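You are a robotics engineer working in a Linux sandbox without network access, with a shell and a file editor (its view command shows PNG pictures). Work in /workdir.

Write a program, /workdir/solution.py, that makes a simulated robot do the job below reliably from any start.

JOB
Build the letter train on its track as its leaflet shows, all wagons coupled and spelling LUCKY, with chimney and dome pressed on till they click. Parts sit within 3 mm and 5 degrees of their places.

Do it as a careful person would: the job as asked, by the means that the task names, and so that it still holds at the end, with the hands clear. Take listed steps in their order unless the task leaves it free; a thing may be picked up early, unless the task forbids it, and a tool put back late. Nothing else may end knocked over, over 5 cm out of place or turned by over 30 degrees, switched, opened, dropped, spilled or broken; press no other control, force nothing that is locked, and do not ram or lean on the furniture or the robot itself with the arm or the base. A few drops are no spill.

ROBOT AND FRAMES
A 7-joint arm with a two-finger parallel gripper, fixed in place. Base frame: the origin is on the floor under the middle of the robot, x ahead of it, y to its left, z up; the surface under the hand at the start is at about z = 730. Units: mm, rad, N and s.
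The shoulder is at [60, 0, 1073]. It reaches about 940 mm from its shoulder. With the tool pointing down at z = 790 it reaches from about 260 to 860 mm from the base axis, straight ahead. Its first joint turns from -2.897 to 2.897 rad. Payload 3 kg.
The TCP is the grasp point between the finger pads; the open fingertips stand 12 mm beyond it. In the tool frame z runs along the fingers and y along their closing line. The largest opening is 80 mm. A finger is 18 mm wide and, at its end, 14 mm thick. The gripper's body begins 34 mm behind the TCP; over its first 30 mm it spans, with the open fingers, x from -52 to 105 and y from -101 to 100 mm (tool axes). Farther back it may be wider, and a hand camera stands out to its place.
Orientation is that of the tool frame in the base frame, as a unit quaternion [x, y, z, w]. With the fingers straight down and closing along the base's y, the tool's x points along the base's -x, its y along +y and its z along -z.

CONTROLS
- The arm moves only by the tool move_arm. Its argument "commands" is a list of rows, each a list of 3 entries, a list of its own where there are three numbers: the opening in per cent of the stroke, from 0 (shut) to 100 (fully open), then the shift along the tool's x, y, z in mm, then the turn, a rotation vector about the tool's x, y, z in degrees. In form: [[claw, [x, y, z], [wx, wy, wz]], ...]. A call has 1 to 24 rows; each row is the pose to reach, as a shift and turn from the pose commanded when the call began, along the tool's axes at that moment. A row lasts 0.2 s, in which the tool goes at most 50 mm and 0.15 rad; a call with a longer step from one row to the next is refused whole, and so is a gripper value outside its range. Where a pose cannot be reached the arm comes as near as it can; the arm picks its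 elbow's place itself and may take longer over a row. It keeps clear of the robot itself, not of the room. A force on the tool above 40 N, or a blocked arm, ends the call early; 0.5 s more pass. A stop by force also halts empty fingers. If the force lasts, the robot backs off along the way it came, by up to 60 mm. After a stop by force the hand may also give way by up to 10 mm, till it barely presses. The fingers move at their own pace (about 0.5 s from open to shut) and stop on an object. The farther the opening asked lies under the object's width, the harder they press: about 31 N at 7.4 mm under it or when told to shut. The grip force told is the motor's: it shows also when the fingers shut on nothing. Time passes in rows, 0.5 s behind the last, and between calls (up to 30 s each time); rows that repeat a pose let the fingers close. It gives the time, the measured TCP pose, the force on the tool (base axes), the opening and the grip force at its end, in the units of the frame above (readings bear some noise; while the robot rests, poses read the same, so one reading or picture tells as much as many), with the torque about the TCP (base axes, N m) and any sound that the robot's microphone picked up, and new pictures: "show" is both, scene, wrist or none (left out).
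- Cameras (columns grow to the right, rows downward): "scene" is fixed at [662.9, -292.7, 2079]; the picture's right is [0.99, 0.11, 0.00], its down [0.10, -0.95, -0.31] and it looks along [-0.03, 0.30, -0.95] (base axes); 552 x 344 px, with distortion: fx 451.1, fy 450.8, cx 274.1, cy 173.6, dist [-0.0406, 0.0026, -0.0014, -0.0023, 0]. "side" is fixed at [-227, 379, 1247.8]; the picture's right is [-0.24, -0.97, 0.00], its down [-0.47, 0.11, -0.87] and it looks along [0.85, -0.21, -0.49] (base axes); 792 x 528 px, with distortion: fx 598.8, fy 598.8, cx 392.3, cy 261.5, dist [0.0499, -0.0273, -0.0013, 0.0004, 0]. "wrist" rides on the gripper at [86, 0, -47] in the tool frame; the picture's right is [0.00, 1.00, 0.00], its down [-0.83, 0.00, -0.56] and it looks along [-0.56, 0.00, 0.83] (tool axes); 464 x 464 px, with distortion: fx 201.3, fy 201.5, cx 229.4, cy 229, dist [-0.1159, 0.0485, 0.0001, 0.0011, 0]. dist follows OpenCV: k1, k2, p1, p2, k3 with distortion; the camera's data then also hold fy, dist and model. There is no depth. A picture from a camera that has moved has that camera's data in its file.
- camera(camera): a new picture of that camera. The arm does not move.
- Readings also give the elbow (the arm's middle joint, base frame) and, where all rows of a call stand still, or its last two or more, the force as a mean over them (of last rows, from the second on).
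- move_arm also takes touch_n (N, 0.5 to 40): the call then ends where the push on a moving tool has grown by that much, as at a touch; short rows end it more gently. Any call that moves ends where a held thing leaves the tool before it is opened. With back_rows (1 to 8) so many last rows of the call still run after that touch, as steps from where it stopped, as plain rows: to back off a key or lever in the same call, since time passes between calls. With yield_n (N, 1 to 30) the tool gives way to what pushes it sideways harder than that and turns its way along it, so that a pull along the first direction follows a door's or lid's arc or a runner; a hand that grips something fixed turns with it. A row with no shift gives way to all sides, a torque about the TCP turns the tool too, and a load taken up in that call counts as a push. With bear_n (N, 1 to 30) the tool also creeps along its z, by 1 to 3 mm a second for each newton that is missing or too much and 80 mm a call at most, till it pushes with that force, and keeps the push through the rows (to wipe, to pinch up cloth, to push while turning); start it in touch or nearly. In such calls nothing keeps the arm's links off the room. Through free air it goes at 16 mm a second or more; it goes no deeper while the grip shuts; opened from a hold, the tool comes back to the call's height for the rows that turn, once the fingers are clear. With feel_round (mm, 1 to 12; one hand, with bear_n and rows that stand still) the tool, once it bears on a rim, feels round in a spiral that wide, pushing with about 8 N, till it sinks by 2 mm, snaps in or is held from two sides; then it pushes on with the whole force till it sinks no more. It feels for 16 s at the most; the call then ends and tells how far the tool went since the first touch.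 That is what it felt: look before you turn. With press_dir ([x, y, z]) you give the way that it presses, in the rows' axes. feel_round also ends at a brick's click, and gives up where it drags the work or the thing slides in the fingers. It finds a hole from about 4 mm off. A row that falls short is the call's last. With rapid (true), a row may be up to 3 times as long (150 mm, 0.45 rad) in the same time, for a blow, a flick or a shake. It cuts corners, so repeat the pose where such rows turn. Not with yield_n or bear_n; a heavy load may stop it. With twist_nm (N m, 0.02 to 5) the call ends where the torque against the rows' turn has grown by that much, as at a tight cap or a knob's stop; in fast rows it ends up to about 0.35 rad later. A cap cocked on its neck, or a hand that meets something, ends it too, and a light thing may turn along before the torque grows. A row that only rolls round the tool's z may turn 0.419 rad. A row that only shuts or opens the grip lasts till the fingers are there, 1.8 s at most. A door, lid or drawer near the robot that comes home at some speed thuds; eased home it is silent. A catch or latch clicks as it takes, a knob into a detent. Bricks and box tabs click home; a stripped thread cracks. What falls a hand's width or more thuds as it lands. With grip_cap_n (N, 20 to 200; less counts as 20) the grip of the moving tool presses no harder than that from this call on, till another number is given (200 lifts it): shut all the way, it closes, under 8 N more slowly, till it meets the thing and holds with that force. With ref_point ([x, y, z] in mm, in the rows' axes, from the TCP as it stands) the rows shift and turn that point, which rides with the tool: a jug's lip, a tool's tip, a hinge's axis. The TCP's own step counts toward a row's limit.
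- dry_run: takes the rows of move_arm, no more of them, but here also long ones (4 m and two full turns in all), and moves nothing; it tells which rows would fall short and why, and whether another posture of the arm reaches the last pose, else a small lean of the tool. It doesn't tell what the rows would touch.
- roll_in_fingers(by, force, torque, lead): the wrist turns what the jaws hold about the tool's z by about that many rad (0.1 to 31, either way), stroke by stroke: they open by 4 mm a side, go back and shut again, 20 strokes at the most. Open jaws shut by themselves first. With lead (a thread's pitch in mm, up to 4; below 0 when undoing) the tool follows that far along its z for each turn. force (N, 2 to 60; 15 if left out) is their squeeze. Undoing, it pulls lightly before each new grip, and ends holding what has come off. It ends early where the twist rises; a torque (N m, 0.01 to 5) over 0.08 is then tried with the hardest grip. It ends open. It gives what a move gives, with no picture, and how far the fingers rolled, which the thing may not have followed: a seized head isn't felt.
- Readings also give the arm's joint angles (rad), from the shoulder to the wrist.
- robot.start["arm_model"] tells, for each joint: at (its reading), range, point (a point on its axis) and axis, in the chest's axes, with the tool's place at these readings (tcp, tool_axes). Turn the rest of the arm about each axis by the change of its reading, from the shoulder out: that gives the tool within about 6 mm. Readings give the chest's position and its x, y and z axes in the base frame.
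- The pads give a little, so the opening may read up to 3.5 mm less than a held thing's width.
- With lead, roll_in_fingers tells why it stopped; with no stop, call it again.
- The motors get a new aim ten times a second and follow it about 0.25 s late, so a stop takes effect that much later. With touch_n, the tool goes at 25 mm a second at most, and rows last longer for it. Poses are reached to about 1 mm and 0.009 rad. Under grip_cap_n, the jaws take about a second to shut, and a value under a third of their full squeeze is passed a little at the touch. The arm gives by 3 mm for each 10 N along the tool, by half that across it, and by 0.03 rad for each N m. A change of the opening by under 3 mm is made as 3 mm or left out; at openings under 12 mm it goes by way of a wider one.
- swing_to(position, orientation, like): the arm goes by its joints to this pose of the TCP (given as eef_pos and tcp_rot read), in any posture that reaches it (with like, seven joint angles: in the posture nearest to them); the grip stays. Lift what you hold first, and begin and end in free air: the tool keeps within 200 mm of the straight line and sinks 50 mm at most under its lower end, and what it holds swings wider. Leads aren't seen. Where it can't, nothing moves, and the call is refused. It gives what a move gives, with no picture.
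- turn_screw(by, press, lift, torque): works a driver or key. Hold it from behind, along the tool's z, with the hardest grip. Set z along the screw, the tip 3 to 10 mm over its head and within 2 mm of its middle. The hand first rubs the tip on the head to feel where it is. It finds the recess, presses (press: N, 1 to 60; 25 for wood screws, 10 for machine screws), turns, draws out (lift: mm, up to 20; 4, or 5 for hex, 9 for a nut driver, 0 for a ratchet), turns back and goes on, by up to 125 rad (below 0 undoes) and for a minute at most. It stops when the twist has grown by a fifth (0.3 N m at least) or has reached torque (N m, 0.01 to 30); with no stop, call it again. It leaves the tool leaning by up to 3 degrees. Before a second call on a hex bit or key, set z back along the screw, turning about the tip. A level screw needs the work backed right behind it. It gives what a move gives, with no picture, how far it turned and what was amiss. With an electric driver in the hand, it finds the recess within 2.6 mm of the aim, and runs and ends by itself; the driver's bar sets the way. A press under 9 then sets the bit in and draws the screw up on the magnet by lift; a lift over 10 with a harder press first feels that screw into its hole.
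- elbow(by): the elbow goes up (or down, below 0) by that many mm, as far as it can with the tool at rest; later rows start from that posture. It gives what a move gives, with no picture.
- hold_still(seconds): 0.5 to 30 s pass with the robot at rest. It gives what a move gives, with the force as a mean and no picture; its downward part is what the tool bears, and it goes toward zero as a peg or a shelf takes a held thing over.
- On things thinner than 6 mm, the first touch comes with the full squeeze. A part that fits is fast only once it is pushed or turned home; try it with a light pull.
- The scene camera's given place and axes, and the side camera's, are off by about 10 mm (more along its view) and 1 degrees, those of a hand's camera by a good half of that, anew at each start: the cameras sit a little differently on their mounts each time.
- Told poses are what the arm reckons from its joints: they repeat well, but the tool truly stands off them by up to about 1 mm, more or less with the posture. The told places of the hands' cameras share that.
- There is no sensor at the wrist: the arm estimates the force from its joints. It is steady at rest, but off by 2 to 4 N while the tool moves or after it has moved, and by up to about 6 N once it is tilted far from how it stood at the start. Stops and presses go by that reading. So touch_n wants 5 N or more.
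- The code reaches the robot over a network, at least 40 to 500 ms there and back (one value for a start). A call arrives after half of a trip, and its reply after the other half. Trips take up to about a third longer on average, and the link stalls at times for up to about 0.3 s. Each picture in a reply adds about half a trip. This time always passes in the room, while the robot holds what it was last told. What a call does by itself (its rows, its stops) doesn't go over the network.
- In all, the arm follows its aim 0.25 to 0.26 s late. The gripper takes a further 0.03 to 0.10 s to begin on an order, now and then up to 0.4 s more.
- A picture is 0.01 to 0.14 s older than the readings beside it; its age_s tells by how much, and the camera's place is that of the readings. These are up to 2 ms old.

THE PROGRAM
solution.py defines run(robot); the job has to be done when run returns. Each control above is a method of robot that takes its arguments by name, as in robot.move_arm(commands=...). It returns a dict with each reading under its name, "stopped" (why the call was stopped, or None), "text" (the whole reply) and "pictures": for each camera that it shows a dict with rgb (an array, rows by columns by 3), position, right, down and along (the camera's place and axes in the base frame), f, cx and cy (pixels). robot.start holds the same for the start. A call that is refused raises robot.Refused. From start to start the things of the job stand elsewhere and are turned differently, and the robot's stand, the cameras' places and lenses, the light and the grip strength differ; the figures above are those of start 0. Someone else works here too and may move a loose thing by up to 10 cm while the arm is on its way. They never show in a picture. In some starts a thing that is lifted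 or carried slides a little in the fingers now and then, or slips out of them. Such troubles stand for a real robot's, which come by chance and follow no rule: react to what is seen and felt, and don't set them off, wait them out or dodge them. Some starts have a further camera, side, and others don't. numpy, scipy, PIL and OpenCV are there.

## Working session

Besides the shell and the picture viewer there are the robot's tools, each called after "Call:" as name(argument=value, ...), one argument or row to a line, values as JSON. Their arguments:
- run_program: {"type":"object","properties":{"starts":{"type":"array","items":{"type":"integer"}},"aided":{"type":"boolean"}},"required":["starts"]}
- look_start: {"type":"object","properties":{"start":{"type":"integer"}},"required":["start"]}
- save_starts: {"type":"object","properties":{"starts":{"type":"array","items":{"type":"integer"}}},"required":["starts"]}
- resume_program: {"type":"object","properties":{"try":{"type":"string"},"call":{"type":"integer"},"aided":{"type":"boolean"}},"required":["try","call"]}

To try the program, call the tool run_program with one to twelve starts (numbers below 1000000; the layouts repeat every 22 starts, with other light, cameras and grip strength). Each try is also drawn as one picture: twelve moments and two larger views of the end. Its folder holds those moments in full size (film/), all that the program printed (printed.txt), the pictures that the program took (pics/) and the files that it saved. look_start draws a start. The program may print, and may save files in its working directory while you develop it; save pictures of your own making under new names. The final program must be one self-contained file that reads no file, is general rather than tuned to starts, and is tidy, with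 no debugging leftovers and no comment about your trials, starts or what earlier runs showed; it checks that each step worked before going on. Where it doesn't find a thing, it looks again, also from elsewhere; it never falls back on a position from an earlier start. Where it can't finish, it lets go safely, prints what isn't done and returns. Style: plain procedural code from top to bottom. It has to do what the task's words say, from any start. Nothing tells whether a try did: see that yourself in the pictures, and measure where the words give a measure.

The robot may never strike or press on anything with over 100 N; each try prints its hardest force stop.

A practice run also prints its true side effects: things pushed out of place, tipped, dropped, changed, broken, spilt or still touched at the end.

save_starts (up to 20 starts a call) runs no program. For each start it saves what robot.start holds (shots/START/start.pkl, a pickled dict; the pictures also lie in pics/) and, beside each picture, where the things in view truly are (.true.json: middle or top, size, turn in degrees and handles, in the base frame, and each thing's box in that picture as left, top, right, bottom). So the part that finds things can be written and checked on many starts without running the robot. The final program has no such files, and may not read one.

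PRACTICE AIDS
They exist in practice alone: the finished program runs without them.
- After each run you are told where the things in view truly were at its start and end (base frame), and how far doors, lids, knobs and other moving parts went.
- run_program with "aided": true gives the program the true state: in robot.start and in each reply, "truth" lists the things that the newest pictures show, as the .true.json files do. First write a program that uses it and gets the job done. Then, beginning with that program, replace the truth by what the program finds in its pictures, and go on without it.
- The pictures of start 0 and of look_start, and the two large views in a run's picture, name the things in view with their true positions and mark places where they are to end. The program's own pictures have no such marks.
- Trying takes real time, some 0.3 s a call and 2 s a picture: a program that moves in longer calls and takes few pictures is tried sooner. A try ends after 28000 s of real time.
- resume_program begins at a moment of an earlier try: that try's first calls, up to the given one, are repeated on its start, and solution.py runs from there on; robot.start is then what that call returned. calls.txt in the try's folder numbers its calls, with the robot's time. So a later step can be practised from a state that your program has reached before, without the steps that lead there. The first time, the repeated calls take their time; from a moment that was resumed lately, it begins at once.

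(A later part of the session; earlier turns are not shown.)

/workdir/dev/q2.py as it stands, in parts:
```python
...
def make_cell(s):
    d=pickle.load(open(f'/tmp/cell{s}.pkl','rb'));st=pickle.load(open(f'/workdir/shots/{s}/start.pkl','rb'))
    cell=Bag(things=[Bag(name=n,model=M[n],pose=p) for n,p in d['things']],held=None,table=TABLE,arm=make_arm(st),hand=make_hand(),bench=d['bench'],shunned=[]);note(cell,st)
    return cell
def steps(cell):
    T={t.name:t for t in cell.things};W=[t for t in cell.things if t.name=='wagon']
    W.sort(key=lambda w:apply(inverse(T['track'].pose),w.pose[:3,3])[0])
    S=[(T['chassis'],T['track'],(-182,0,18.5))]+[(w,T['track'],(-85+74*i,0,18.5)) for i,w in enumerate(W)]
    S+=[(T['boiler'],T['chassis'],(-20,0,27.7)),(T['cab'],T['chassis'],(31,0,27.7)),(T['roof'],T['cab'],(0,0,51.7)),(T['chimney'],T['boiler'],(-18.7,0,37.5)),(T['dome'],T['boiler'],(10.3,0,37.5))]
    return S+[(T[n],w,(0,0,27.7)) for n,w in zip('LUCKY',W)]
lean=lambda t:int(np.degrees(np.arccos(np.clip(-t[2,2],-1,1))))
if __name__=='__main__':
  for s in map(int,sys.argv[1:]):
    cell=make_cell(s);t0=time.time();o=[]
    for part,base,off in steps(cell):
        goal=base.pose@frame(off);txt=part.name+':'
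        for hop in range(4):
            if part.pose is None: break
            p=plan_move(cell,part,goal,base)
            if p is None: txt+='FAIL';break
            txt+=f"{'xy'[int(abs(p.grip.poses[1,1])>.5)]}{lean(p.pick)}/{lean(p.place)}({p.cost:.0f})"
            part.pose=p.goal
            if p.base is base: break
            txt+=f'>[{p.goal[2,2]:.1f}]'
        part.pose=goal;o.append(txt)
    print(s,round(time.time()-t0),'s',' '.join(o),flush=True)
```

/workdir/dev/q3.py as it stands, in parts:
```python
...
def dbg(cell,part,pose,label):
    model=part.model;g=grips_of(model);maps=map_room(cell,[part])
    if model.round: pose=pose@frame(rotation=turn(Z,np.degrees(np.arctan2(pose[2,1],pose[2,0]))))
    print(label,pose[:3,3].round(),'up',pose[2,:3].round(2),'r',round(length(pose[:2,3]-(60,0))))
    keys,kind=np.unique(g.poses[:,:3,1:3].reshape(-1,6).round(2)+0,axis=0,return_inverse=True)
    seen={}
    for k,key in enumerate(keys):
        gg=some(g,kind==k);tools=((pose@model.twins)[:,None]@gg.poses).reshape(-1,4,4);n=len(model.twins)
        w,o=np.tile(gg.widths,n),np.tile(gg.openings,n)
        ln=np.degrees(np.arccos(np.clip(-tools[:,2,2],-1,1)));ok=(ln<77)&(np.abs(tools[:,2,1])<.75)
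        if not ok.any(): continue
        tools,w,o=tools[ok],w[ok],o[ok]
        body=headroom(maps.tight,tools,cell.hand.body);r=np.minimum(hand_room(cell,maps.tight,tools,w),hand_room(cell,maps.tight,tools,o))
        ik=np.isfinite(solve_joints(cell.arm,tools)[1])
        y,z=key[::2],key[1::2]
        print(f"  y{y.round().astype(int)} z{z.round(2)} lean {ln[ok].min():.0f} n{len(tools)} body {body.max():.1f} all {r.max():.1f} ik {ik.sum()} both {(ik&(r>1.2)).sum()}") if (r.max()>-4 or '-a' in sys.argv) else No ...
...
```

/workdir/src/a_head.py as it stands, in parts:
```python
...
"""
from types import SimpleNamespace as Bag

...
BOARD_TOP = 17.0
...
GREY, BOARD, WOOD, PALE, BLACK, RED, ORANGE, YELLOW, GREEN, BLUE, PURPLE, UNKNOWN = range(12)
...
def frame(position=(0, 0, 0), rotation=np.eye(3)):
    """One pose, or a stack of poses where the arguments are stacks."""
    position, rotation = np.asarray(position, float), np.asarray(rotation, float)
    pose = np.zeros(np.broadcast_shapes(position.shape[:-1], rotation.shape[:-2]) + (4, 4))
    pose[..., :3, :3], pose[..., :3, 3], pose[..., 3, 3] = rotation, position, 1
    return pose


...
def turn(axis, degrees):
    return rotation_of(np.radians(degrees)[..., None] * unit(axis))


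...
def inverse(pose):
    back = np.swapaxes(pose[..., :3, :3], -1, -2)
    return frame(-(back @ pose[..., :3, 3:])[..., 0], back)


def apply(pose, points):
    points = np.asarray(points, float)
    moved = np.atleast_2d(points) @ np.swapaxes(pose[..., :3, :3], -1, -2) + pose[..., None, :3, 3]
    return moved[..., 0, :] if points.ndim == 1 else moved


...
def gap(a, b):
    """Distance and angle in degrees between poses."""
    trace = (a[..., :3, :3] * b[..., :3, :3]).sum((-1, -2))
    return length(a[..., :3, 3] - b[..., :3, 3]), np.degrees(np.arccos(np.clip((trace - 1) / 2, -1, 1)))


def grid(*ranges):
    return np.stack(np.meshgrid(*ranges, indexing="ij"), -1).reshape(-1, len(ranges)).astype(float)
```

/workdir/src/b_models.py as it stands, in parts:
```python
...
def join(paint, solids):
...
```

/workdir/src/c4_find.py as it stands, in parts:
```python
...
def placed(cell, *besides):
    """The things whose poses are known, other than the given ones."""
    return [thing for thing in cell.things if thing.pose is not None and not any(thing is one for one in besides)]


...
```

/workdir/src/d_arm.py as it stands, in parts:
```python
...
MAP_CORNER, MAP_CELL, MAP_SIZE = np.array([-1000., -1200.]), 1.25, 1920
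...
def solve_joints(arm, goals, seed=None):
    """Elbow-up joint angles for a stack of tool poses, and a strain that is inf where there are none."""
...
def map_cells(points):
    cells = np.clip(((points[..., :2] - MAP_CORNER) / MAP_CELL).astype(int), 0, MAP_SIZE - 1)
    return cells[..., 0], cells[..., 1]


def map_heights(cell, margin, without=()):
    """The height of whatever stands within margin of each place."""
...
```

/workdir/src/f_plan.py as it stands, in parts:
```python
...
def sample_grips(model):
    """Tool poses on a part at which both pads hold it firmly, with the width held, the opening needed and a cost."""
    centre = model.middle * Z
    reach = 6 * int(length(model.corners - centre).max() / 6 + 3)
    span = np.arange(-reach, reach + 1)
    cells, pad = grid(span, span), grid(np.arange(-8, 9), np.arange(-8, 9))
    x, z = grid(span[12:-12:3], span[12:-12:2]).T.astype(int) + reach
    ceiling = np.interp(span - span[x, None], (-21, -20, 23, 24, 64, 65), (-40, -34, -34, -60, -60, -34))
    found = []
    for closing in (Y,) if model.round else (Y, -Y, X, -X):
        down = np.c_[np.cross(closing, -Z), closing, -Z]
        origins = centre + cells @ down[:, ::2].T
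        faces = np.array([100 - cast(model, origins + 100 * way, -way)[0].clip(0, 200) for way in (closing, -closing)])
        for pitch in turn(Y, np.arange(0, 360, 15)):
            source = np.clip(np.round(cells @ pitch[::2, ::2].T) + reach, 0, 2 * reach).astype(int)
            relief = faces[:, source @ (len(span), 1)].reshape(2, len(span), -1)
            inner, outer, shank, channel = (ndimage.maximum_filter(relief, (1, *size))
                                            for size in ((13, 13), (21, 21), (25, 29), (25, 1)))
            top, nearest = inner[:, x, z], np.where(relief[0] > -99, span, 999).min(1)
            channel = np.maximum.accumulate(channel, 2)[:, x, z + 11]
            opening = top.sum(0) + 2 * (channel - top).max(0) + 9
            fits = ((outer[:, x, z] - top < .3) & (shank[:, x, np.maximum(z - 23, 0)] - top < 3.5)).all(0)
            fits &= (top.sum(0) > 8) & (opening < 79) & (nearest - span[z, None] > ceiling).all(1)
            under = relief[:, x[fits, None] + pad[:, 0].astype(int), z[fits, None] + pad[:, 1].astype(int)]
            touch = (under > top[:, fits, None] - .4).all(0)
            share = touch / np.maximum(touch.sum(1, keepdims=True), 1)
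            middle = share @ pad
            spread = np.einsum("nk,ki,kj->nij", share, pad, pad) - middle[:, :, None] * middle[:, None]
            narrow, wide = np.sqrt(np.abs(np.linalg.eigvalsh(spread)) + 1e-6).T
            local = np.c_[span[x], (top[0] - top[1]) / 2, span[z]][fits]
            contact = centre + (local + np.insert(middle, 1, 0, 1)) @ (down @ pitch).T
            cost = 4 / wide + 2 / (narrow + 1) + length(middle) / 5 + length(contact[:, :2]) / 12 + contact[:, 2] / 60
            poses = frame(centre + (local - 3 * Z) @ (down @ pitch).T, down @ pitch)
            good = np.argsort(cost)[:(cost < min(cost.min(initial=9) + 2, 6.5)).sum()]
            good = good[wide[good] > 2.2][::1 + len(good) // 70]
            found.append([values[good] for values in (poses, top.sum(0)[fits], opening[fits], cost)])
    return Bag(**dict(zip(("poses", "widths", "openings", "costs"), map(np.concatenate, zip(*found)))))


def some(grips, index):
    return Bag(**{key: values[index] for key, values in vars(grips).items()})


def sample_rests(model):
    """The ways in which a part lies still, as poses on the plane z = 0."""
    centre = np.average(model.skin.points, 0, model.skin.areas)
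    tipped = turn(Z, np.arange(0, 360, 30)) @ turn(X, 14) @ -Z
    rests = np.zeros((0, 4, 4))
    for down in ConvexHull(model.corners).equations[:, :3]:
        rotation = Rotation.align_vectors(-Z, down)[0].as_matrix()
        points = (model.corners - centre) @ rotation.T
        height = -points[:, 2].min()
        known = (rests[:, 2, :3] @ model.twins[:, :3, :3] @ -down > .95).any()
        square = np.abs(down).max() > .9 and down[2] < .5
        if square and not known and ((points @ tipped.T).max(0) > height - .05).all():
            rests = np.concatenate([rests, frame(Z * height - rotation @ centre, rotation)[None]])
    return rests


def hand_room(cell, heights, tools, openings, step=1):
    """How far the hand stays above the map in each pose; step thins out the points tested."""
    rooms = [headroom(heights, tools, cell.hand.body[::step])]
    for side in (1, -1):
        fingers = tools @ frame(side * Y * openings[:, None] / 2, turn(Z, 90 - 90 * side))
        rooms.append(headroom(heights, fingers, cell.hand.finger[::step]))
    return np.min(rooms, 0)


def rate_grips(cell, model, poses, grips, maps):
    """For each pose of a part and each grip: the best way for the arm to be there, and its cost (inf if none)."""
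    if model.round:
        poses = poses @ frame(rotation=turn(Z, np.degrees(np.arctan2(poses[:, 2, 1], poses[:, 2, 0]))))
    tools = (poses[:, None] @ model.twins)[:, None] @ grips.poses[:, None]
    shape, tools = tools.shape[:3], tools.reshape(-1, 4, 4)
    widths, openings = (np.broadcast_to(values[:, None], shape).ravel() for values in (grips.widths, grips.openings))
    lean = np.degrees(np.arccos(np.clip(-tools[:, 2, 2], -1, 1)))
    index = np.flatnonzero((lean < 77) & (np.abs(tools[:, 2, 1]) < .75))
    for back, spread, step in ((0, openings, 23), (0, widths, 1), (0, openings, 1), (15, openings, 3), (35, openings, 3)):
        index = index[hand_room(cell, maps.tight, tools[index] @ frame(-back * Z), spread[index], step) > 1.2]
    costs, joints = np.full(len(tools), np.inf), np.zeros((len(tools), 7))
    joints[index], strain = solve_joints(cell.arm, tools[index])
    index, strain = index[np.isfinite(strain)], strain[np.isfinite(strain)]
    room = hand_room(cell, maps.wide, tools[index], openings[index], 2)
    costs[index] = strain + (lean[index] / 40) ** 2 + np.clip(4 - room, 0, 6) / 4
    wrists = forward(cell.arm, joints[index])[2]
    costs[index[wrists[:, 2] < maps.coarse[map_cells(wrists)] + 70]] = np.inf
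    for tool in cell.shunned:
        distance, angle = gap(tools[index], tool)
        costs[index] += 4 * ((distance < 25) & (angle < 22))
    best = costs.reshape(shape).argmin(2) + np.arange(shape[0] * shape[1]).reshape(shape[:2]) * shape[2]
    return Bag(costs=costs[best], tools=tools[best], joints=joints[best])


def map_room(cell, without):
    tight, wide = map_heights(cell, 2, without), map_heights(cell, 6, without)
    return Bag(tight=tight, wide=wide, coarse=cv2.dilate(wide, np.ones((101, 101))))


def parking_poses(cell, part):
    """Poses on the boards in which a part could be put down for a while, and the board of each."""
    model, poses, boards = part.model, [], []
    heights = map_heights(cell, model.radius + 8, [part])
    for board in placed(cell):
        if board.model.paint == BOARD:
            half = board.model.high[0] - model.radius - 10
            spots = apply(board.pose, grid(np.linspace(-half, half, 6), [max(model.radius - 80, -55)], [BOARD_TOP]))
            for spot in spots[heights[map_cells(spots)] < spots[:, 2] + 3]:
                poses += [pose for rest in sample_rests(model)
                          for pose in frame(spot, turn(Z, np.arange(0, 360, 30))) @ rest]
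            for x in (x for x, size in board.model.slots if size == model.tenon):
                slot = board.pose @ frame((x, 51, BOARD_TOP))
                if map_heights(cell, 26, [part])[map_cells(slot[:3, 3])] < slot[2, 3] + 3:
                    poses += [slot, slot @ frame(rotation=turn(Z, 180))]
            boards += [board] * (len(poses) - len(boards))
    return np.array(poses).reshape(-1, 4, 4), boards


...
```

```bash
cd /workdir/dev && python q3.py 2 C; python q3.py 9 U -p; python q3.py 13 Y -p;  python q3.py 18 U -p; python q3.py 20 Y -p; python q3.py 21 K -p
```

```text
pick [841. -70. 738.] up [ 0.01  1.   -0.04] r 785
  y[-1  0  0] z[ 0. -1.  0.] lean 2 n63 body 32.5 all 6.3 ik 63 both 15
  y[-1  0  0] z[ 0.   -0.97 -0.26] lean 17 n57 body 19.6 all 4.6 ik 2 both 1
  y[-1  0  0] z[ 0.   -0.97  0.26] lean 13 n54 body 27.9 all 4.5 ik 54 both 8
  y[-1  0  0] z[ 0.   -0.87  0.5 ] lean 28 n59 body 14.8 all 5.0 ik 59 both 8
  y[-1  0  0] z[ 0.   -0.71  0.71] lean 43 n50 body 2.2 all -2.3 ik 50 both 0
  y[1 0 0] z[ 0. -1.  0.] lean 2 n63 body 32.5 all 6.3 ik 63 both 15
  y[1 0 0] z[ 0.   -0.97 -0.26] lean 17 n57 body 36.1 all 4.6 ik 4 both 2
  y[1 0 0] z[ 0.   -0.97  0.26] lean 13 n54 body 11.7 all 4.5 ik 54 both 8
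  y[1 0 0] z[ 0.   -0.87 -0.5 ] lean 32 n60 body 21.2 all 4.0 ik 0 both 0
  y[1 0 0] z[ 0.   -0.71 -0.71] lean 47 n40 body 7.8 all 5.5 ik 0 both 0
place [693. 335. 776.] up [-0. -0.  1.] r 716
  y[-1  0  0] z[ 0.   -0.71 -0.71] lean 45 n40 body 15.4 all 15.4 ik 0 both 0
  y[-1  0  0] z[ 0.   -0.5  -0.87] lean 30 n44 body 37.9 all 35.0 ik 0 both 0
  y[-1  0  0] z[ 0.   -0.26 -0.97] lean 15 n42 body 31.9 all 31.9 ik 42 both 42
  y[-1  0  0] z[ 0.  0. -1.] lean 0 n36 body 30.7 all 30.7 ik 36 both 31
  y[-1  0  0] z[ 0.    0.26 -0.97] lean 15 n42 body 31.4 all 31.4 ik 42 both 41
  y[-1  0  0] z[ 0.    0.5  -0.87] lean 30 n43 body 34.1 all 34.1 ik 43 both 38
  y[-1  0  0] z[ 0.    0.71 -0.71] lean 45 n40 body 31.6 all 31.6 ik 40 both 20
  y[-1  0  0] z[ 0.    0.87 -0.5 ] lean 60 n60 body 17.3 all 17.3 ik 0 both 0
  y[0 1 0] z[-0.97  0.   -0.26] lean 75 n55 body 12.7 all 12.7 ik 0 both 0
  y[0 1 0] z[-0.87  0.   -0.5 ] lean 60 n66 body 28.4 all 28.4 ik 35 both 35
  y[ 0 -1  0] z[-0.71  0.   -0.71] lean 45 n54 body 6.2 all 6.2 ik 54 both 7
  y[0 1 0] z[-0.71  0.   -0.71] lean 45 n56 body 46.4 all 41.8 ik 56 both 47
  y[ 0 -1  0] z[-0.5   0.   -0.87] lean 30 n54 body 38.3 all 38.3 ik 54 both 54
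  y[0 1 0] z[-0.5   0.   -0.87] lean 30 n54 body 67.0 all 44.2 ik 54 both 54
  y[ 0 -1  0] z[-0.26  0.   -0.97] lean 15 n64 body 65.3 all 44.3 ik 64 both 64
  y[0 1 0] z[-0.26  0.   -0.97] lean 15 n64 body 59.0 all 46.2 ik 64 both 64
  y[ 0 -1  0] z[ 0.  0. -1.] lean 0 n49 body 85.3 all 44.3 ik 49 both 49
  y[0 1 0] z[ 0.  0. -1.] lean 0 n49 body 37.7 all 37.7 ik 49 both 49
  y[ 0 -1  0] z[ 0.26  0.   -0.97] lean 15 n52 body 32.0 all 32.0 ik 52 both 42
  y[0 1 0] z[ 0.26  0.   -0.97] lean 15 n52 body 23.4 all 19.9 ik 52 both 27
  y[ 0 -1  0] z[ 0.5   0.   -0.87] lean 30 n50 body 18.3 all 18.3 ik 50 both 27
  y[0 1 0] z[ 0.5   0.   -0.87] lean 30 n50 body 6.2 all 6.2 ik 50 both 1
  y[ 0 -1  0] z[ 0.71  0.   -0.71] lean 45 n50 body 0.1 all 0.1 ik 50 both 0
  y[1 0 0] z[ 0.   -0.71 -0.71] lean 45 n40 body 19.2 all 19.2 ik 0 both 0
  y[1 0 0] z[ 0.   -0.5  -0.87] lean 30 n43 body 34.1 all 34.1 ik 0 both 0
  y[1 0 0] z[ 0.   -0.26 -0.97] lean 15 n42 body 31.4 all 31.4 ik 42 both 42
  y[1 0 0] z[ 0.  0. -1.] lean 0 n36 body 30.7 all 30.7 ik 36 both 31
  y[1 0 0] z[ 0.    0.26 -0.97] lean 15 n42 body 31.9 all 31.9 ik 42 both 41
  y[1 0 0] z[ 0.    0.5  -0.87] lean 30 n44 body 37.9 all 34.5 ik 0 both 0
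  y[1 0 0] z[ 0.    0.71 -0.71] lean 45 n40 body 79.6 all 35.4 ik 0 both 0
  y[1 0 0] z[ 0.    0.87 -0.5 ] lean 60 n60 body 54.3 all 35.8 ik 0 both 0
  y[1 0 0] z[ 0.    0.97 -0.26] lean 75 n57 body 12.5 all 12.5 ik 0 both 0
pick [901. -10. 739.] up [ 0.   -1.   -0.03] r 841
  y[-1  0  0] z[ 0. -1.  0.] lean 2 n52 body 14.1 all 6.1 ik 0 both 0
  y[-1  0  0] z[ 0.   -0.97 -0.26] lean 17 n48 body 15.8 all 6.1 ik 0 both 0
  y[-1  0  0] z[ 0.   -0.97  0.26] lean 13 n48 body 7.0 all 2.0 ik 0 both 0
  y[-1  0  0] z[ 0.   -0.87  0.5 ] lean 28 n70 body 5.0 all 4.1 ik 0 both 0
  y[-1  0  0] z[ 0.    0.71 -0.71] lean 47 n59 body 5.6 all 4.1 ik 0 both 0
  y[-1  0  0] z[ 0.    0.87 -0.5 ] lean 32 n69 body 19.7 all 4.0 ik 0 both 0
  y[-1  0  0] z[ 0.    0.97 -0.26] lean 17 n48 body 16.0 all 6.1 ik 0 both 0
  y[-1  0  0] z[0.   0.97 0.26] lean 13 n48 body 5.9 all 2.4 ik 0 both 0
  y[-1  0  0] z[0. 1. 0.] lean 2 n52 body 16.1 all 5.8 ik 0 both 0
  y[1 0 0] z[ 0. -1.  0.] lean 2 n52 body 16.1 all 5.8 ik 0 both 0
  y[1 0 0] z[ 0.   -0.97 -0.26] lean 17 n48 body 16.0 all 6.1 ik 0 both 0
  y[1 0 0] z[ 0.   -0.97  0.26] lean 13 n48 body 5.9 all 2.4 ik 0 both 0
  y[1 0 0] z[ 0.   -0.87 -0.5 ] lean 32 n69 body 19.7 all 4.0 ik 0 both 0
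  y[1 0 0] z[ 0.   -0.71 -0.71] lean 47 n59 body 5.6 all 4.1 ik 0 both 0
  y[1 0 0] z[0.   0.87 0.5 ] lean 28 n70 body 5.0 all 4.1 ik 0 both 0
  y[1 0 0] z[ 0.    0.97 -0.26] lean 17 n48 body 15.8 all 6.1 ik 0 both 0
  y[1 0 0] z[0.   0.97 0.26] lean 13 n48 body 7.0 all 2.0 ik 0 both 0
  y[1 0 0] z[0. 1. 0.] lean 2 n52 body 14.1 all 6.1 ik 0 both 0
pick [749. 242. 737.] up [-0.01  0.85  0.52] r 731
  y[-1  0  0] z[ 0. -1.  0.] lean 31 n36 body 8.7 all 8.7 ik 0 both 0
  y[-1  0  0] z[ 0.   -0.97  0.26] lean 46 n42 body 9.5 all -2.0 ik 0 both 0
  y[-1  0  0] z[ 0.   -0.87 -0.5 ] lean 2 n47 body 0.3 all 0.3 ik 0 both 0
  y[-1  0  0] z[ 0.    0.87 -0.5 ] lean 2 n47 body 32.5 all 6.7 ik 47 both 6
  y[-1  0  0] z[ 0.    0.97 -0.26] lean 16 n42 body 4.2 all 3.1 ik 42 both 3
  y[1 0 0] z[ 0.   -0.97 -0.26] lean 16 n42 body 4.2 all 3.1 ik 42 both 3
  y[1 0 0] z[ 0.   -0.87 -0.5 ] lean 2 n47 body 32.5 all 6.7 ik 47 both 6
  y[1 0 0] z[ 0.    0.87 -0.5 ] lean 2 n47 body 0.3 all 0.3 ik 0 both 0
  y[1 0 0] z[0.   0.97 0.26] lean 46 n42 body 9.5 all -2.0 ik 0 both 0
  y[1 0 0] z[0. 1. 0.] lean 31 n36 body 8.7 all 8.7 ik 0 both 0
pick [940. 101. 740.] up [0. 0. 1.] r 886
  y[-1  0  0] z[ 0.   -0.97 -0.26] lean 75 n96 body 18.9 all 18.9 ik 0 both 0
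  y[-1  0  0] z[ 0.   -0.87 -0.5 ] lean 60 n138 body 34.1 all 34.1 ik 0 both 0
  y[-1  0  0] z[ 0.   -0.71 -0.71] lean 45 n122 body 55.4 all 50.8 ik 0 both 0
  y[-1  0  0] z[ 0.   -0.5  -0.87] lean 30 n100 body 73.3 all 50.5 ik 0 both 0
  y[-1  0  0] z[ 0.   -0.26 -0.97] lean 15 n94 body 65.0 all 43.0 ik 0 both 0
  y[-1  0  0] z[ 0.  0. -1.] lean 0 n102 body 32.6 all 32.6 ik 0 both 0
  y[-1  0  0] z[ 0.    0.26 -0.97] lean 15 n94 body 48.8 all 43.0 ik 0 both 0
  y[-1  0  0] z[ 0.    0.5  -0.87] lean 30 n100 body 40.0 all 40.0 ik 0 both 0
  y[-1  0  0] z[ 0.    0.71 -0.71] lean 45 n118 body 10.1 all 10.1 ik 21 both 0
  y[0 1 0] z[-0.97  0.   -0.26] lean 75 n118 body 13.9 all 13.9 ik 0 both 0
  y[0 1 0] z[-0.87  0.   -0.5 ] lean 60 n94 body 30.7 all 30.7 ik 0 both 0
  y[ 0 -1  0] z[-0.71  0.   -0.71] lean 45 n106 body 10.1 all 10.1 ik 0 both 0
  y[0 1 0] z[-0.71  0.   -0.71] lean 45 n108 body 53.3 all 48.7 ik 0 both 0
  y[ 0 -1  0] z[-0.5   0.   -0.87] lean 30 n102 body 39.4 all 39.4 ik 0 both 0
  y[0 1 0] z[-0.5   0.   -0.87] lean 30 n102 body 69.2 all 47.8 ik 0 both 0
  y[ 0 -1  0] z[-0.26  0.   -0.97] lean 15 n130 body 70.1 all 51.3 ik 0 both 0
  y[0 1 0] z[-0.26  0.   -0.97] lean 15 n130 body 72.8 all 50.5 ik 0 both 0
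  y[ 0 -1  0] z[ 0.  0. -1.] lean 0 n130 body 91.0 all 52.0 ik 0 both 0
  y[0 1 0] z[ 0.  0. -1.] lean 0 n130 body 91.0 all 52.0 ik 0 both 0
  y[ 0 -1  0] z[ 0.26  0.   -0.97] lean 15 n130 body 72.8 all 50.5 ik 0 both 0
  y[0 1 0] z[ 0.26  0.   -0.97] lean 15 n130 body 70.1 all 51.3 ik 0 both 0
  y[ 0 -1  0] z[ 0.5   0.   -0.87] lean 30 n102 body 69.2 all 47.8 ik 0 both 0
  y[0 1 0] z[ 0.5   0.   -0.87] lean 30 n102 body 39.4 all 39.4 ik 0 both 0
  y[ 0 -1  0] z[ 0.71  0.   -0.71] lean 45 n108 body 53.3 all 48.7 ik 0 both 0
  y[0 1 0] z[ 0.71  0.   -0.71] lean 45 n106 body 10.1 all 10.1 ik 0 both 0
  y[ 0 -1  0] z[ 0.87  0.   -0.5 ] lean 60 n94 body 30.7 all 30.7 ik 0 both 0
  y[ 0 -1  0] z[ 0.97  0.   -0.26] lean 75 n118 body 13.9 all 13.9 ik 0 both 0
  y[1 0 0] z[ 0.   -0.71 -0.71] lean 45 n118 body 10.1 all 10.1 ik 21 both 0
  y[1 0 0] z[ 0.   -0.5  -0.87] lean 30 n100 body 40.0 all 40.0 ik 0 both 0
  y[1 0 0] z[ 0.   -0.26 -0.97] lean 15 n94 body 48.8 all 43.0 ik 0 both 0
  y[1 0 0] z[ 0.  0. -1.] lean 0 n102 body 32.6 all 32.6 ik 0 both 0
  y[1 0 0] z[ 0.    0.26 -0.97] lean 15 n94 body 65.0 all 43.0 ik 0 both 0
  y[1 0 0] z[ 0.    0.5  -0.87] lean 30 n100 body 73.3 all 50.5 ik 0 both 0
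  y[1 0 0] z[ 0.    0.71 -0.71] lean 45 n122 body 55.4 all 50.8 ik 0 both 0
  y[1 0 0] z[ 0.    0.87 -0.5 ] lean 60 n138 body 34.1 all 34.1 ik 0 both 0
  y[1 0 0] z[ 0.    0.97 -0.26] lean 75 n96 body 18.9 all 18.9 ik 0 both 0
pick [639. 210. 738.] up [-0.02  0.82  0.57] r 616
  y[-1  0  0] z[ 0. -1.  0.] lean 35 n36 body 12.5 all 11.4 ik 0 both 0
  y[-1  0  0] z[ 0.   -0.97  0.26] lean 50 n42 body 8.2 all -2.1 ik 0 both 0
  y[-1  0  0] z[ 0.    0.87 -0.5 ] lean 5 n47 body 27.4 all 4.5 ik 47 both 5
  y[-1  0  0] z[ 0.    0.97 -0.26] lean 20 n42 body -2.3 all -2.3 ik 42 both 0
  y[1 0 0] z[ 0.   -0.97 -0.26] lean 20 n42 body -2.3 all -2.3 ik 42 both 0
  y[1 0 0] z[ 0.   -0.87 -0.5 ] lean 5 n47 body 27.4 all 4.5 ik 47 both 5
  y[1 0 0] z[0.   0.97 0.26] lean 50 n42 body 8.2 all -2.1 ik 0 both 0
  y[1 0 0] z[0. 1. 0.] lean 35 n36 body 12.5 all 11.4 ik 0 both 0
pick [641. 281. 738.] up [0.02 0.84 0.54] r 646
  y[-1  0  0] z[ 0.   -0.97 -0.26] lean 18 n42 body 29.6 all -2.4 ik 42 both 0
  y[-1  0  0] z[ 0.   -0.87 -0.5 ] lean 3 n47 body 10.7 all 2.4 ik 47 both 1
  y[1 0 0] z[ 0.   -0.97 -0.26] lean 18 n42 body 21.3 all -2.4 ik 42 both 0
  y[1 0 0] z[ 0.   -0.87 -0.5 ] lean 3 n47 body 31.0 all 2.4 ik 47 both 1
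```

```bash
cd /workdir
python - <<'E'
p='src/f_plan.py';s=open(p).read()
s=s.replace("(Y,) if model.round else (Y, -Y, X, -X):\n        down = np.c_[np.cross(closing, -Z), closing, -Z]","(Y,) if model.round else (Y, -Y, X, -X, Z, -Z):\n        along = Y if closing[2] else -Z\n        down = np.c_[np.cross(closing, along), closing, along]")
s=s.replace("fits = ((outer[:, x, z] - top < .3)","fits = ((outer[:, x, z] - top < .9)")
s=s.replace('''            found.append([values[good] for values in (poses, top.sum(0)[fits], opening[fits], cost)])
    return Bag(**dict(zip(("poses", "widths", "openings", "costs"), map(np.concatenate, zip(*found)))))
''','''            found.append((poses[good], top.sum(0)[fits][good], opening[fits][good], cost[good], 0 * good + len(found)))
    return Bag(**dict(zip(("poses", "widths", "openings", "costs", "kinds"), map(np.concatenate, zip(*found)))))
''')
s=s.replace("(15, openings, 3), (35, openings, 3)):","(15, openings, 3),\n                               (35, openings, 3), (55, openings, 3)):")
s=s[:s.index("def parking_poses")]+'''def parking_places(cell, part):
    """Places on the boards at which a part could be put down for a while."""
    model, places = part.model, []
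    around, beside = map_heights(cell, model.radius + 8, [part]), map_heights(cell, 26, [part])
    for board in (thing for thing in placed(cell) if thing.model.paint == BOARD):
        def free(heights, spot):
            return heights[map_cells(apply(board.pose, spot))] < board.pose[2, 3] + BOARD_TOP + 3

        half = board.model.high[0] - model.radius - 8
        spots = grid(np.linspace(-half, half, 9), [max(model.radius - 85, -60)], [BOARD_TOP])
        spots = spots[free(around, spots)]
        for spot in spots[np.unique(np.linspace(0, len(spots) - 1, min(len(spots), 3)).astype(int))]:
            for rest in model.rests:
                headings = np.arange(0, 1 if model.round and rest[2, 2] > .9 else 360, 30)
                places += [Bag(base=board, offset=offset, entry=0) for offset in frame(spot, turn(Z, headings)) @ rest]
        for x, size in board.model.slots:
            if size == model.tenon and free(beside, (x, 51, BOARD_TOP)):
                places += [Bag(base=board, offset=offset, entry=10)
                           for offset in frame((x, 51, BOARD_TOP), turn(Z, np.array((0, 180))))]
    return places


def poses_of(places):
    return np.array([place.base.pose @ place.offset for place in places])


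def rate_picks(cell, part, grips, maps, twists):
    """Like rate_grips for a part as it lies, but also for grips that turn it a little as the fingers close."""
    middle = apply(part.pose, part.model.middle)
    poses = frame(middle, turn(Z, np.array(twists))) @ frame(-middle) @ part.pose
    ways = []
    for degrees, pose in zip(twists, poses):
        wider = some(grips, slice(None))
        wider.openings = np.minimum(grips.openings + abs(degrees) * .8, 80)
        way = some(rate_grips(cell, part.model, pose[None], wider, maps), 0)
        way.openings = wider.openings
        if degrees:
            index = np.flatnonzero(np.isfinite(way.costs))
            x, y, z = np.moveaxis(apply(inverse(way.tools[index]) @ part.pose, part.model.probes.points), -1, 0)
            struck = ((np.abs(x) < 13) & (z < 15) & (np.abs(y) > way.openings[index, None] / 2 - 4)) | (z < -31)
            way.costs[index] += np.where(struck.any(1), np.inf, 2 + abs(degrees) / 8)
        ways.append(way)
    best = np.argmin([way.costs for way in ways], 0), np.arange(len(grips.costs))
    return Bag(**{key: np.array([vars(way)[key] for way in ways])[best] for key in vars(ways[0])})


def shortlist(cell, model, usable):
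    """For each direction of the hand and each two situations, the best grip that would do in both."""
    grips, flat = model.grips, np.zeros((MAP_SIZE, MAP_SIZE), np.float32)
    usable = usable + [hand_room(cell, flat, rest @ twin @ grips.poses, grips.openings, 3) > 2
                       for rest in (*model.rests, np.eye(4)) for twin in model.twins[:1 if model.round else None]]
    order, chosen = np.argsort(grips.costs), []
    for first, second in combinations(usable, 2):
        both = order[(first & second)[order]]
        chosen.append(both[np.unique(grips.kinds[both], return_index=True)[1]])
    return np.unique(np.concatenate(chosen))


def plan_move(cell, part, seat, maps):
    """The first grip on a part's way to its seat, and the places at which it may be set down.

    Where one grip can't take it there, the way leads over the boards, where the part is gripped anew.
    Without a seat, the part is just put out of the way.
    """
    model, places = part.model, [seat] if seat else []
    grips = grips_of(model)
    pick = rate_picks(cell, part, grips, maps, (0,))
    onward = rate_grips(cell, model, poses_of(places), grips, maps).costs[0] if seat else grips.costs + np.inf
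    remaining = np.zeros(len(places))
    if (pick.costs + grips.costs + onward).min() > 9:
        pick = rate_picks(cell, part, grips, maps, (0,) if model.round else (0, -15, 15, -30, 30))
        parkings = parking_places(cell, part)
        if parkings and np.isfinite(pick.costs).any():
            index = shortlist(cell, model, [np.isfinite(pick.costs), np.isfinite(onward)])
            there = rate_grips(cell, model, poses_of(parkings), some(grips, index), maps).costs
            ahead = np.full(len(parkings), np.inf if seat else 0)
            for _ in range(4):
                onward[index] = np.minimum(onward[index], (there + ahead[:, None]).min(0))
                ahead = np.minimum(ahead, 3 + (there + (grips.costs + onward)[index]).min(1))
            places, remaining = places + parkings, np.r_[remaining, ahead]
    total = pick.costs + grips.costs + onward
    best = total.argmin()
    if np.isfinite(total[best]):
        return Bag(grip=some(grips, [best]), pick=some(pick, best), cost=total[best], places=places, remaining=remaining)


def choose_place(cell, part, plan, grip, maps):
    """The best of a plan's places for a part held in this grip, with the tool's pose and the joints for it."""
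    ways = rate_grips(cell, part.model, poses_of(plan.places), grip, maps)
    best = (ways.costs[:, 0] + plan.remaining).argmin()
    if np.isfinite(ways.costs[best, 0]):
        place, way = plan.places[best], some(ways, (best, 0))
        offset = inverse(place.base.pose) @ way.tools @ inverse(grip.poses[0])
        return Bag(base=place.base, offset=offset, entry=place.entry, joints=way.joints, asked=place)


def grips_of(model):
    if model.grips is None:
        model.grips, model.rests = sample_grips(model), sample_rests(model)
    return model.grips


'''
open(p,'w').write(s)
p='src/a_head.py';s=open(p).read()
s=s.replace("from types import","from itertools import combinations\nfrom types import");open(p,'w').write(s)
p='dev/q2.py';s=open(p).read()
s=s[:s.index("if __name__")]+'''if __name__=='__main__':
  only=[a for a in sys.argv[1:] if not a.isdigit()]
  for s in [int(a) for a in sys.argv[1:] if a.isdigit()]:
    cell=make_cell(s);t0=time.time();o=[]
    for part,base,off in steps(cell):
        seat=Bag(base=base,offset=frame(np.add(off,Z*3.5*part.model.round)),entry=10);txt=part.name+':'
        for hop in range(5):
            if part.pose is None or (only and part.name not in only): break
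            maps=map_room(cell,[part]);p=plan_move(cell,part,seat,maps)
            if p is None: txt+='FAIL';break
            pl=choose_place(cell,part,p,p.grip,maps);new=pl.base.pose@pl.offset
            tw=gap(p.pick.tools@inverse(p.grip.poses[0])@part.model.twins,part.pose)[1].min() if not part.model.round else 0
            txt+=f"{'xyz'[np.abs(p.grip.poses[0,:3,1]).argmax()]}{lean(p.pick.tools)}{'t%d'%round(tw) if tw>5 else ''}/{lean(new@p.grip.poses[0])}({p.cost:.0f})"
            part.pose=new
            if pl.asked is seat: break
            txt+=f">[{'slot' if pl.entry else round(new[2,2],1)}]"
        part.pose=base.pose@frame(off)
        if '>' in txt or 'FAIL' in txt or 't' in txt.split(':')[1] or part.model.round: o.append(txt)
    print(s,round(time.time()-t0),'s',' '.join(o),flush=True)
'''
open(p,'w').write(s)
E
cd dev; export OMP_NUM_THREADS=1 OPENBLAS_NUM_THREADS=1; (python q2.py 0 1 2 3 5 6 7 > /tmp/o1 2>&1 &  python q2.py 9 10 13 18 20 21 >/tmp/o2 2>&1; wait); cat /tmp/o1 /tmp/o2
```

```text
0 13 s chimney:y7/74(7) dome:y1/0(4)
1 6 s chimney:FAIL dome:y1/0(3)
2 9 s chimney:FAIL dome:y2/0(3) C:FAIL
3 15 s wagon:x9/14(10)>[1.0]y0/0(3) wagon:FAIL chimney:y53/30(6) dome:y1/0(3) U:x45/45(13)>[slot]x0/0(2)
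Traceback (most recent call last):
  File "/workdir/dev/q2.py", line 21, in <module>
    maps=map_room(cell,[part]);p=plan_move(cell,part,seat,maps)
                                 ~~~~~~~~~^^^^^^^^^^^^^^^^^^^^^
  File "/workdir/src/f_plan.py", line 181, in plan_move
    ahead = np.minimum(ahead, 3 + (there + (grips.costs + onward)[index]).min(1))
                                  ~~~~~~~~~~~~~~~~~~~~~~~~~~~~~~~~~~~~~~~~~~~^^^
ValueError: zero-size array to reduction operation minimum which has no identity
9 20 s wagon:y14t15/15(7) wagon:y30t15/29(15)>[1.0]y15/14(3) chimney:y6/74(7) dome:y0/0(3) U:x28t30/29(20)>[-0.0]x45/45(7)
10 13 s wagon:y26t15/29(8) chimney:y22/59(6) dome:y0/0(3) C:FAIL Y:x0/60(13)>[slot]y0/0(2)
Traceback (most recent call last):
  File "/workdir/dev/q2.py", line 21, in <module>
    maps=map_room(cell,[part]);p=plan_move(cell,part,seat,maps)
                                 ~~~~~~~~~^^^^^^^^^^^^^^^^^^^^^
  File "/workdir/src/f_plan.py", line 181, in plan_move
    ahead = np.minimum(ahead, 3 + (there + (grips.costs + onward)[index]).min(1))
                                  ~~~~~~~~~~~~~~~~~~~~~~~~~~~~~~~~~~~~~~~~~~~^^^
ValueError: zero-size array to reduction operation minimum which has no identity
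```

```bash
cd /workdir && python - <<'E'
p='src/f_plan.py';s=open(p).read()
s=s.replace('''    if model.round:
        poses = poses @ frame(rotation=turn(Z, np.degrees(np.arctan2(poses[:, 2, 1], poses[:, 2, 0]))))
    tools = (poses[:, None] @ model.twins)''','''    tools = (steadied(model, poses)[:, None] @ model.twins)''')
s=s.replace('''def hand_room(''','''def steadied(model, poses):
    """Spins a round part about its axis, so that its y is level."""
    spin = np.degrees(np.arctan2(poses[..., 2, 1], poses[..., 2, 0]))
    return poses @ frame(rotation=turn(Z, spin)) if model.round else poses


def hand_room(''')
s=s.replace("    return rests\n","    return steadied(model, rests)\n")
s=s.replace("for twin in model.twins[:1 if model.round else None]]","for twin in model.twins[::12 if model.round else 1]]")
s=s.replace("(there + (grips.costs + onward)[index]).min(1))","(there + (grips.costs + onward)[index]).min(1, initial=np.inf))")
open(p,'w').write(s)
E
cd dev; python q3.py 1 chimney -p; python q3.py 2 chimney -p; python q3.py 5 chimney -p; cat > q4.py <<'E'
from q2 import *
s=int(sys.argv[1]);cell=make_cell(s)
for part,base,off in steps(cell):
    if part.name==sys.argv[2]: break
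    part.pose=base.pose@frame(off)
m=part.model;g=grips_of(m);maps=map_room(cell,[part]);P=parking_places(cell,part)
pick=rate_picks(cell,part,g,maps,(0,));onw=rate_grips(cell,m,(base.pose@frame(np.add(off,Z*3.5*m.round)))[None],g,maps).costs[0]
idx=shortlist(cell,m,[np.isfinite(pick.costs),np.isfinite(onw)]);print(len(P),len(idx))
C=rate_grips(cell,m,poses_of(P),some(g,idx),maps).costs
cls=np.array([str(p.offset[2,:3].round(1)+0)+str(p.entry) for p in P])
def show(name,mask):
    ks=sorted({(g.poses[i,:3,1].round().astype(int).tolist().__str__().replace(' ','')+'%d'%(g.kinds[i]%24*15)) for i in mask})
    print(name,len(mask),ks)
show('pick',idx[np.isfinite(pick.costs[idx])]);show('goal',idx[np.isfinite(onw[idx])])
for c in np.unique(cls): show(c+' n%d'%(cls==c).sum(),idx[np.isfinite(C[cls==c]).any(0)])
E
python q4.py 2 C
```

```text
pick [282. 594. 736.] up [0.99 0.   0.13] r 635
  y[0 1 0] z[-1.  0.  0.] lean 7 n196 body 30.5 all 5.4 ik 140 both 0
  y[0 1 0] z[-0.97  0.   -0.26] lean 8 n203 body 33.3 all 5.3 ik 87 both 0
  y[0 1 0] z[-0.97  0.    0.26] lean 22 n203 body 18.8 all 1.9 ik 145 both 1
  y[0 1 0] z[-0.87  0.   -0.5 ] lean 23 n196 body 7.6 all 3.7 ik 84 both 0
  y[0 1 0] z[-0.87  0.    0.5 ] lean 37 n196 body -0.5 all -1.8 ik 140 both 0
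  y[0 1 0] z[ 0.5   0.   -0.87] lean 53 n196 body -2.1 all -2.1 ik 110 both 0
  y[0 1 0] z[ 0.71  0.   -0.71] lean 38 n189 body 16.3 all -1.7 ik 135 both 0
  y[0 1 0] z[ 0.87  0.   -0.5 ] lean 23 n196 body 34.8 all 3.7 ik 168 both 2
  y[0 1 0] z[ 0.97  0.   -0.26] lean 8 n203 body 33.2 all 5.3 ik 192 both 5
  y[0 1 0] z[1. 0. 0.] lean 7 n196 body 22.3 all 5.4 ik 196 both 4
pick [319. 289. 736.] up [ 0.99 -0.    0.15] r 388
  y[0 1 0] z[-0.87  0.   -0.5 ] lean 22 n196 body 9.9 all -3.7 ik 112 both 0
  y[0 1 0] z[ 0.87  0.   -0.5 ] lean 22 n196 body 36.1 all -3.7 ik 93 both 0
pick [136. 437. 758.] up [ 0. -0. -1.] r 443
  y[0 1 0] z[-0.5   0.    0.87] lean 30 n672 body 7.8 all 7.3 ik 392 both 19
  y[0 1 0] z[-0.26  0.    0.97] lean 15 n792 body 36.4 all 17.7 ik 590 both 131
  y[0 1 0] z[0. 0. 1.] lean 0 n768 body 46.0 all 18.6 ik 672 both 119
  y[0 1 0] z[0.26 0.   0.97] lean 15 n792 body 54.9 all 17.7 ik 726 both 109
  y[0 1 0] z[0.5  0.   0.87] lean 30 n672 body 40.6 all 14.9 ik 553 both 70
  y[0 1 0] z[0.71 0.   0.71] lean 45 n648 body 22.5 all 17.2 ik 567 both 83
  y[0 1 0] z[0.87 0.   0.5 ] lean 60 n672 body 3.8 all 3.5 ik 588 both 8
294 38
pick 11 ['[-1,0,0]105', '[-1,0,0]120', '[-1,0,0]75', '[-1,0,0]90', '[0,0,-1]165', '[0,0,-1]180', '[0,0,1]180', '[0,0,1]195', '[1,0,0]255', '[1,0,0]270', '[1,0,0]285']
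goal 22 ['[-1,0,0]0', '[-1,0,0]15', '[-1,0,0]330', '[-1,0,0]345', '[0,-1,0]0', '[0,-1,0]15', '[0,-1,0]30', '[0,-1,0]315', '[0,-1,0]330', '[0,-1,0]345', '[0,1,0]0', '[0,1,0]15', '[0,1,0]30', '[0,1,0]330', '[0,1,0]345', '[0,1,0]45', '[0,1,0]60', '[1,0,0]0', '[1,0,0]15', '[1,0,0]345']
[ 0.1  1.  -0.1]0 n72 11 ['[-1,0,0]105', '[-1,0,0]120', '[-1,0,0]75', '[-1,0,0]90', '[0,0,-1]165', '[0,0,-1]180', '[0,0,1]180', '[0,0,1]195', '[1,0,0]255', '[1,0,0]270', '[1,0,0]285']
[ 0.1 -1.  -0.1]0 n72 0 []
[ 1.   0.  -0.1]0 n72 5 ['[0,-1,0]315', '[0,-1,0]330', '[0,1,0]75']
[-1.  0.  0.]0 n72 5 ['[0,-1,0]60', '[0,-1,0]75', '[0,1,0]315', '[0,1,0]330']
[0. 0. 1.]10 n6 24 ['[-1,0,0]0', '[-1,0,0]15', '[-1,0,0]330', '[-1,0,0]345', '[0,-1,0]0', '[0,-1,0]15', '[0,-1,0]30', '[0,-1,0]315', '[0,-1,0]330', '[0,-1,0]345', '[0,-1,0]60', '[0,1,0]0', '[0,1,0]15', '[0,1,0]30', '[0,1,0]315', '[0,1,0]330', '[0,1,0]345', '[0,1,0]45', '[0,1,0]60', '[1,0,0]0', '[1,0,0]15', '[1,0,0]345']
```

```bash
cd /workdir/dev && cat > q5.py <<'E'
from q2 import *
cell=make_cell(2);arm=cell.arm
def thorough(goals,n=12):
    rng=np.random.default_rng(0);best=np.full(len(goals),np.inf);bq=np.zeros((len(goals),7));low,high=arm.limits
    for k in range(n):
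        q=np.tile([0,.4,0,1.7,0,1.04,0.],(len(goals),1));q[:,4]=rng.uniform(-2.5,2.5);q[:,5]=rng.uniform(-.3,2);q[:,6]=rng.uniform(-3,1.5);q[:,2]=rng.uniform(-.6,.6)
        for _ in range(3): q,s=solve_joints(arm,goals,q)
        s=s+.3*np.abs(q[:,4]);b=s<best;best[b]=s[b];bq[b]=q[b]
    return bq,best
for r in (450,600,720,800):
    print('r',r)
    for ln in (30,45,60,75):
        row=''
        for az in range(0,181,30):
            R=turn(Z,az)@turn(Y,-ln)@turn(Y,180)@turn(Z,np.array([0,90,180,270]))
            G=frame((60+r,0,810),R);t=time.time();q,s=solve_joints(arm,G);q2,s2=thorough(G)
            row+=' '+''.join('#' if np.isfinite(a) else '+' if np.isfinite(b) else '.' for a,b in zip(s,s2))
            if ln==60 and az==30 and r==720: keep=q2,s2
        print('  lean',ln,row)
print(keep)
G=np.repeat(G,1000,0);t=time.time();solve_joints(arm,G);print((time.time()-t)/4,'ms each')
E
python q5.py
```

```text
r 450
  lean 30  +++. ##++ ###+ ###. ###+ #### ####
  lean 45  .... ##++ ###+ ###+ ###+ #### ####
  lean 60  .... ###+ ###+ ###+ #### #### ####
  lean 75  .... ###+ ###+ ###+ #### #### ####
r 600
  lean 30  #### ##+# ###+ ###. ###. #### ####
  lean 45  +++. ##++ ###. ###. ###+ #### ####
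  lean 60  .... ##++ ###. ###. ###. #### ....
  lean 75  .... ##++ ###+ ###. ###. .... ....
r 720
  lean 30  #### ##+# #### ###+ ###. .... ....
  lean 45  #### ##++ ###+ ###. .... .... ....
  lean 60  .... ##++ ###. ###. .... .... ....
  lean 75  .... ##++ ###. ###. .... .... ....
r 800
  lean 30  #### ##+# #### .... .... .... ....
  lean 45  #### ##+# #### .... .... .... ....
  lean 60  ++.. ##++ ###. .... .... .... ....
  lean 75  .... ##++ ###. .... .... .... ....
(array([[-0.02,  0.78, -0.04,  1.74,  2.15,  0.61, -2.52],
       [-0.07,  0.78,  0.02,  1.74,  2.13,  0.58, -0.97],
       [-0.05,  0.78,  0.  ,  1.74,  2.14,  0.59,  0.6 ],
       [-0.87,  1.27,  0.82,  1.83, -0.68, -0.33, -2.15]]), array([0.68, 0.66, 0.64, 1.33]))
0.06686502695083618 ms each
```

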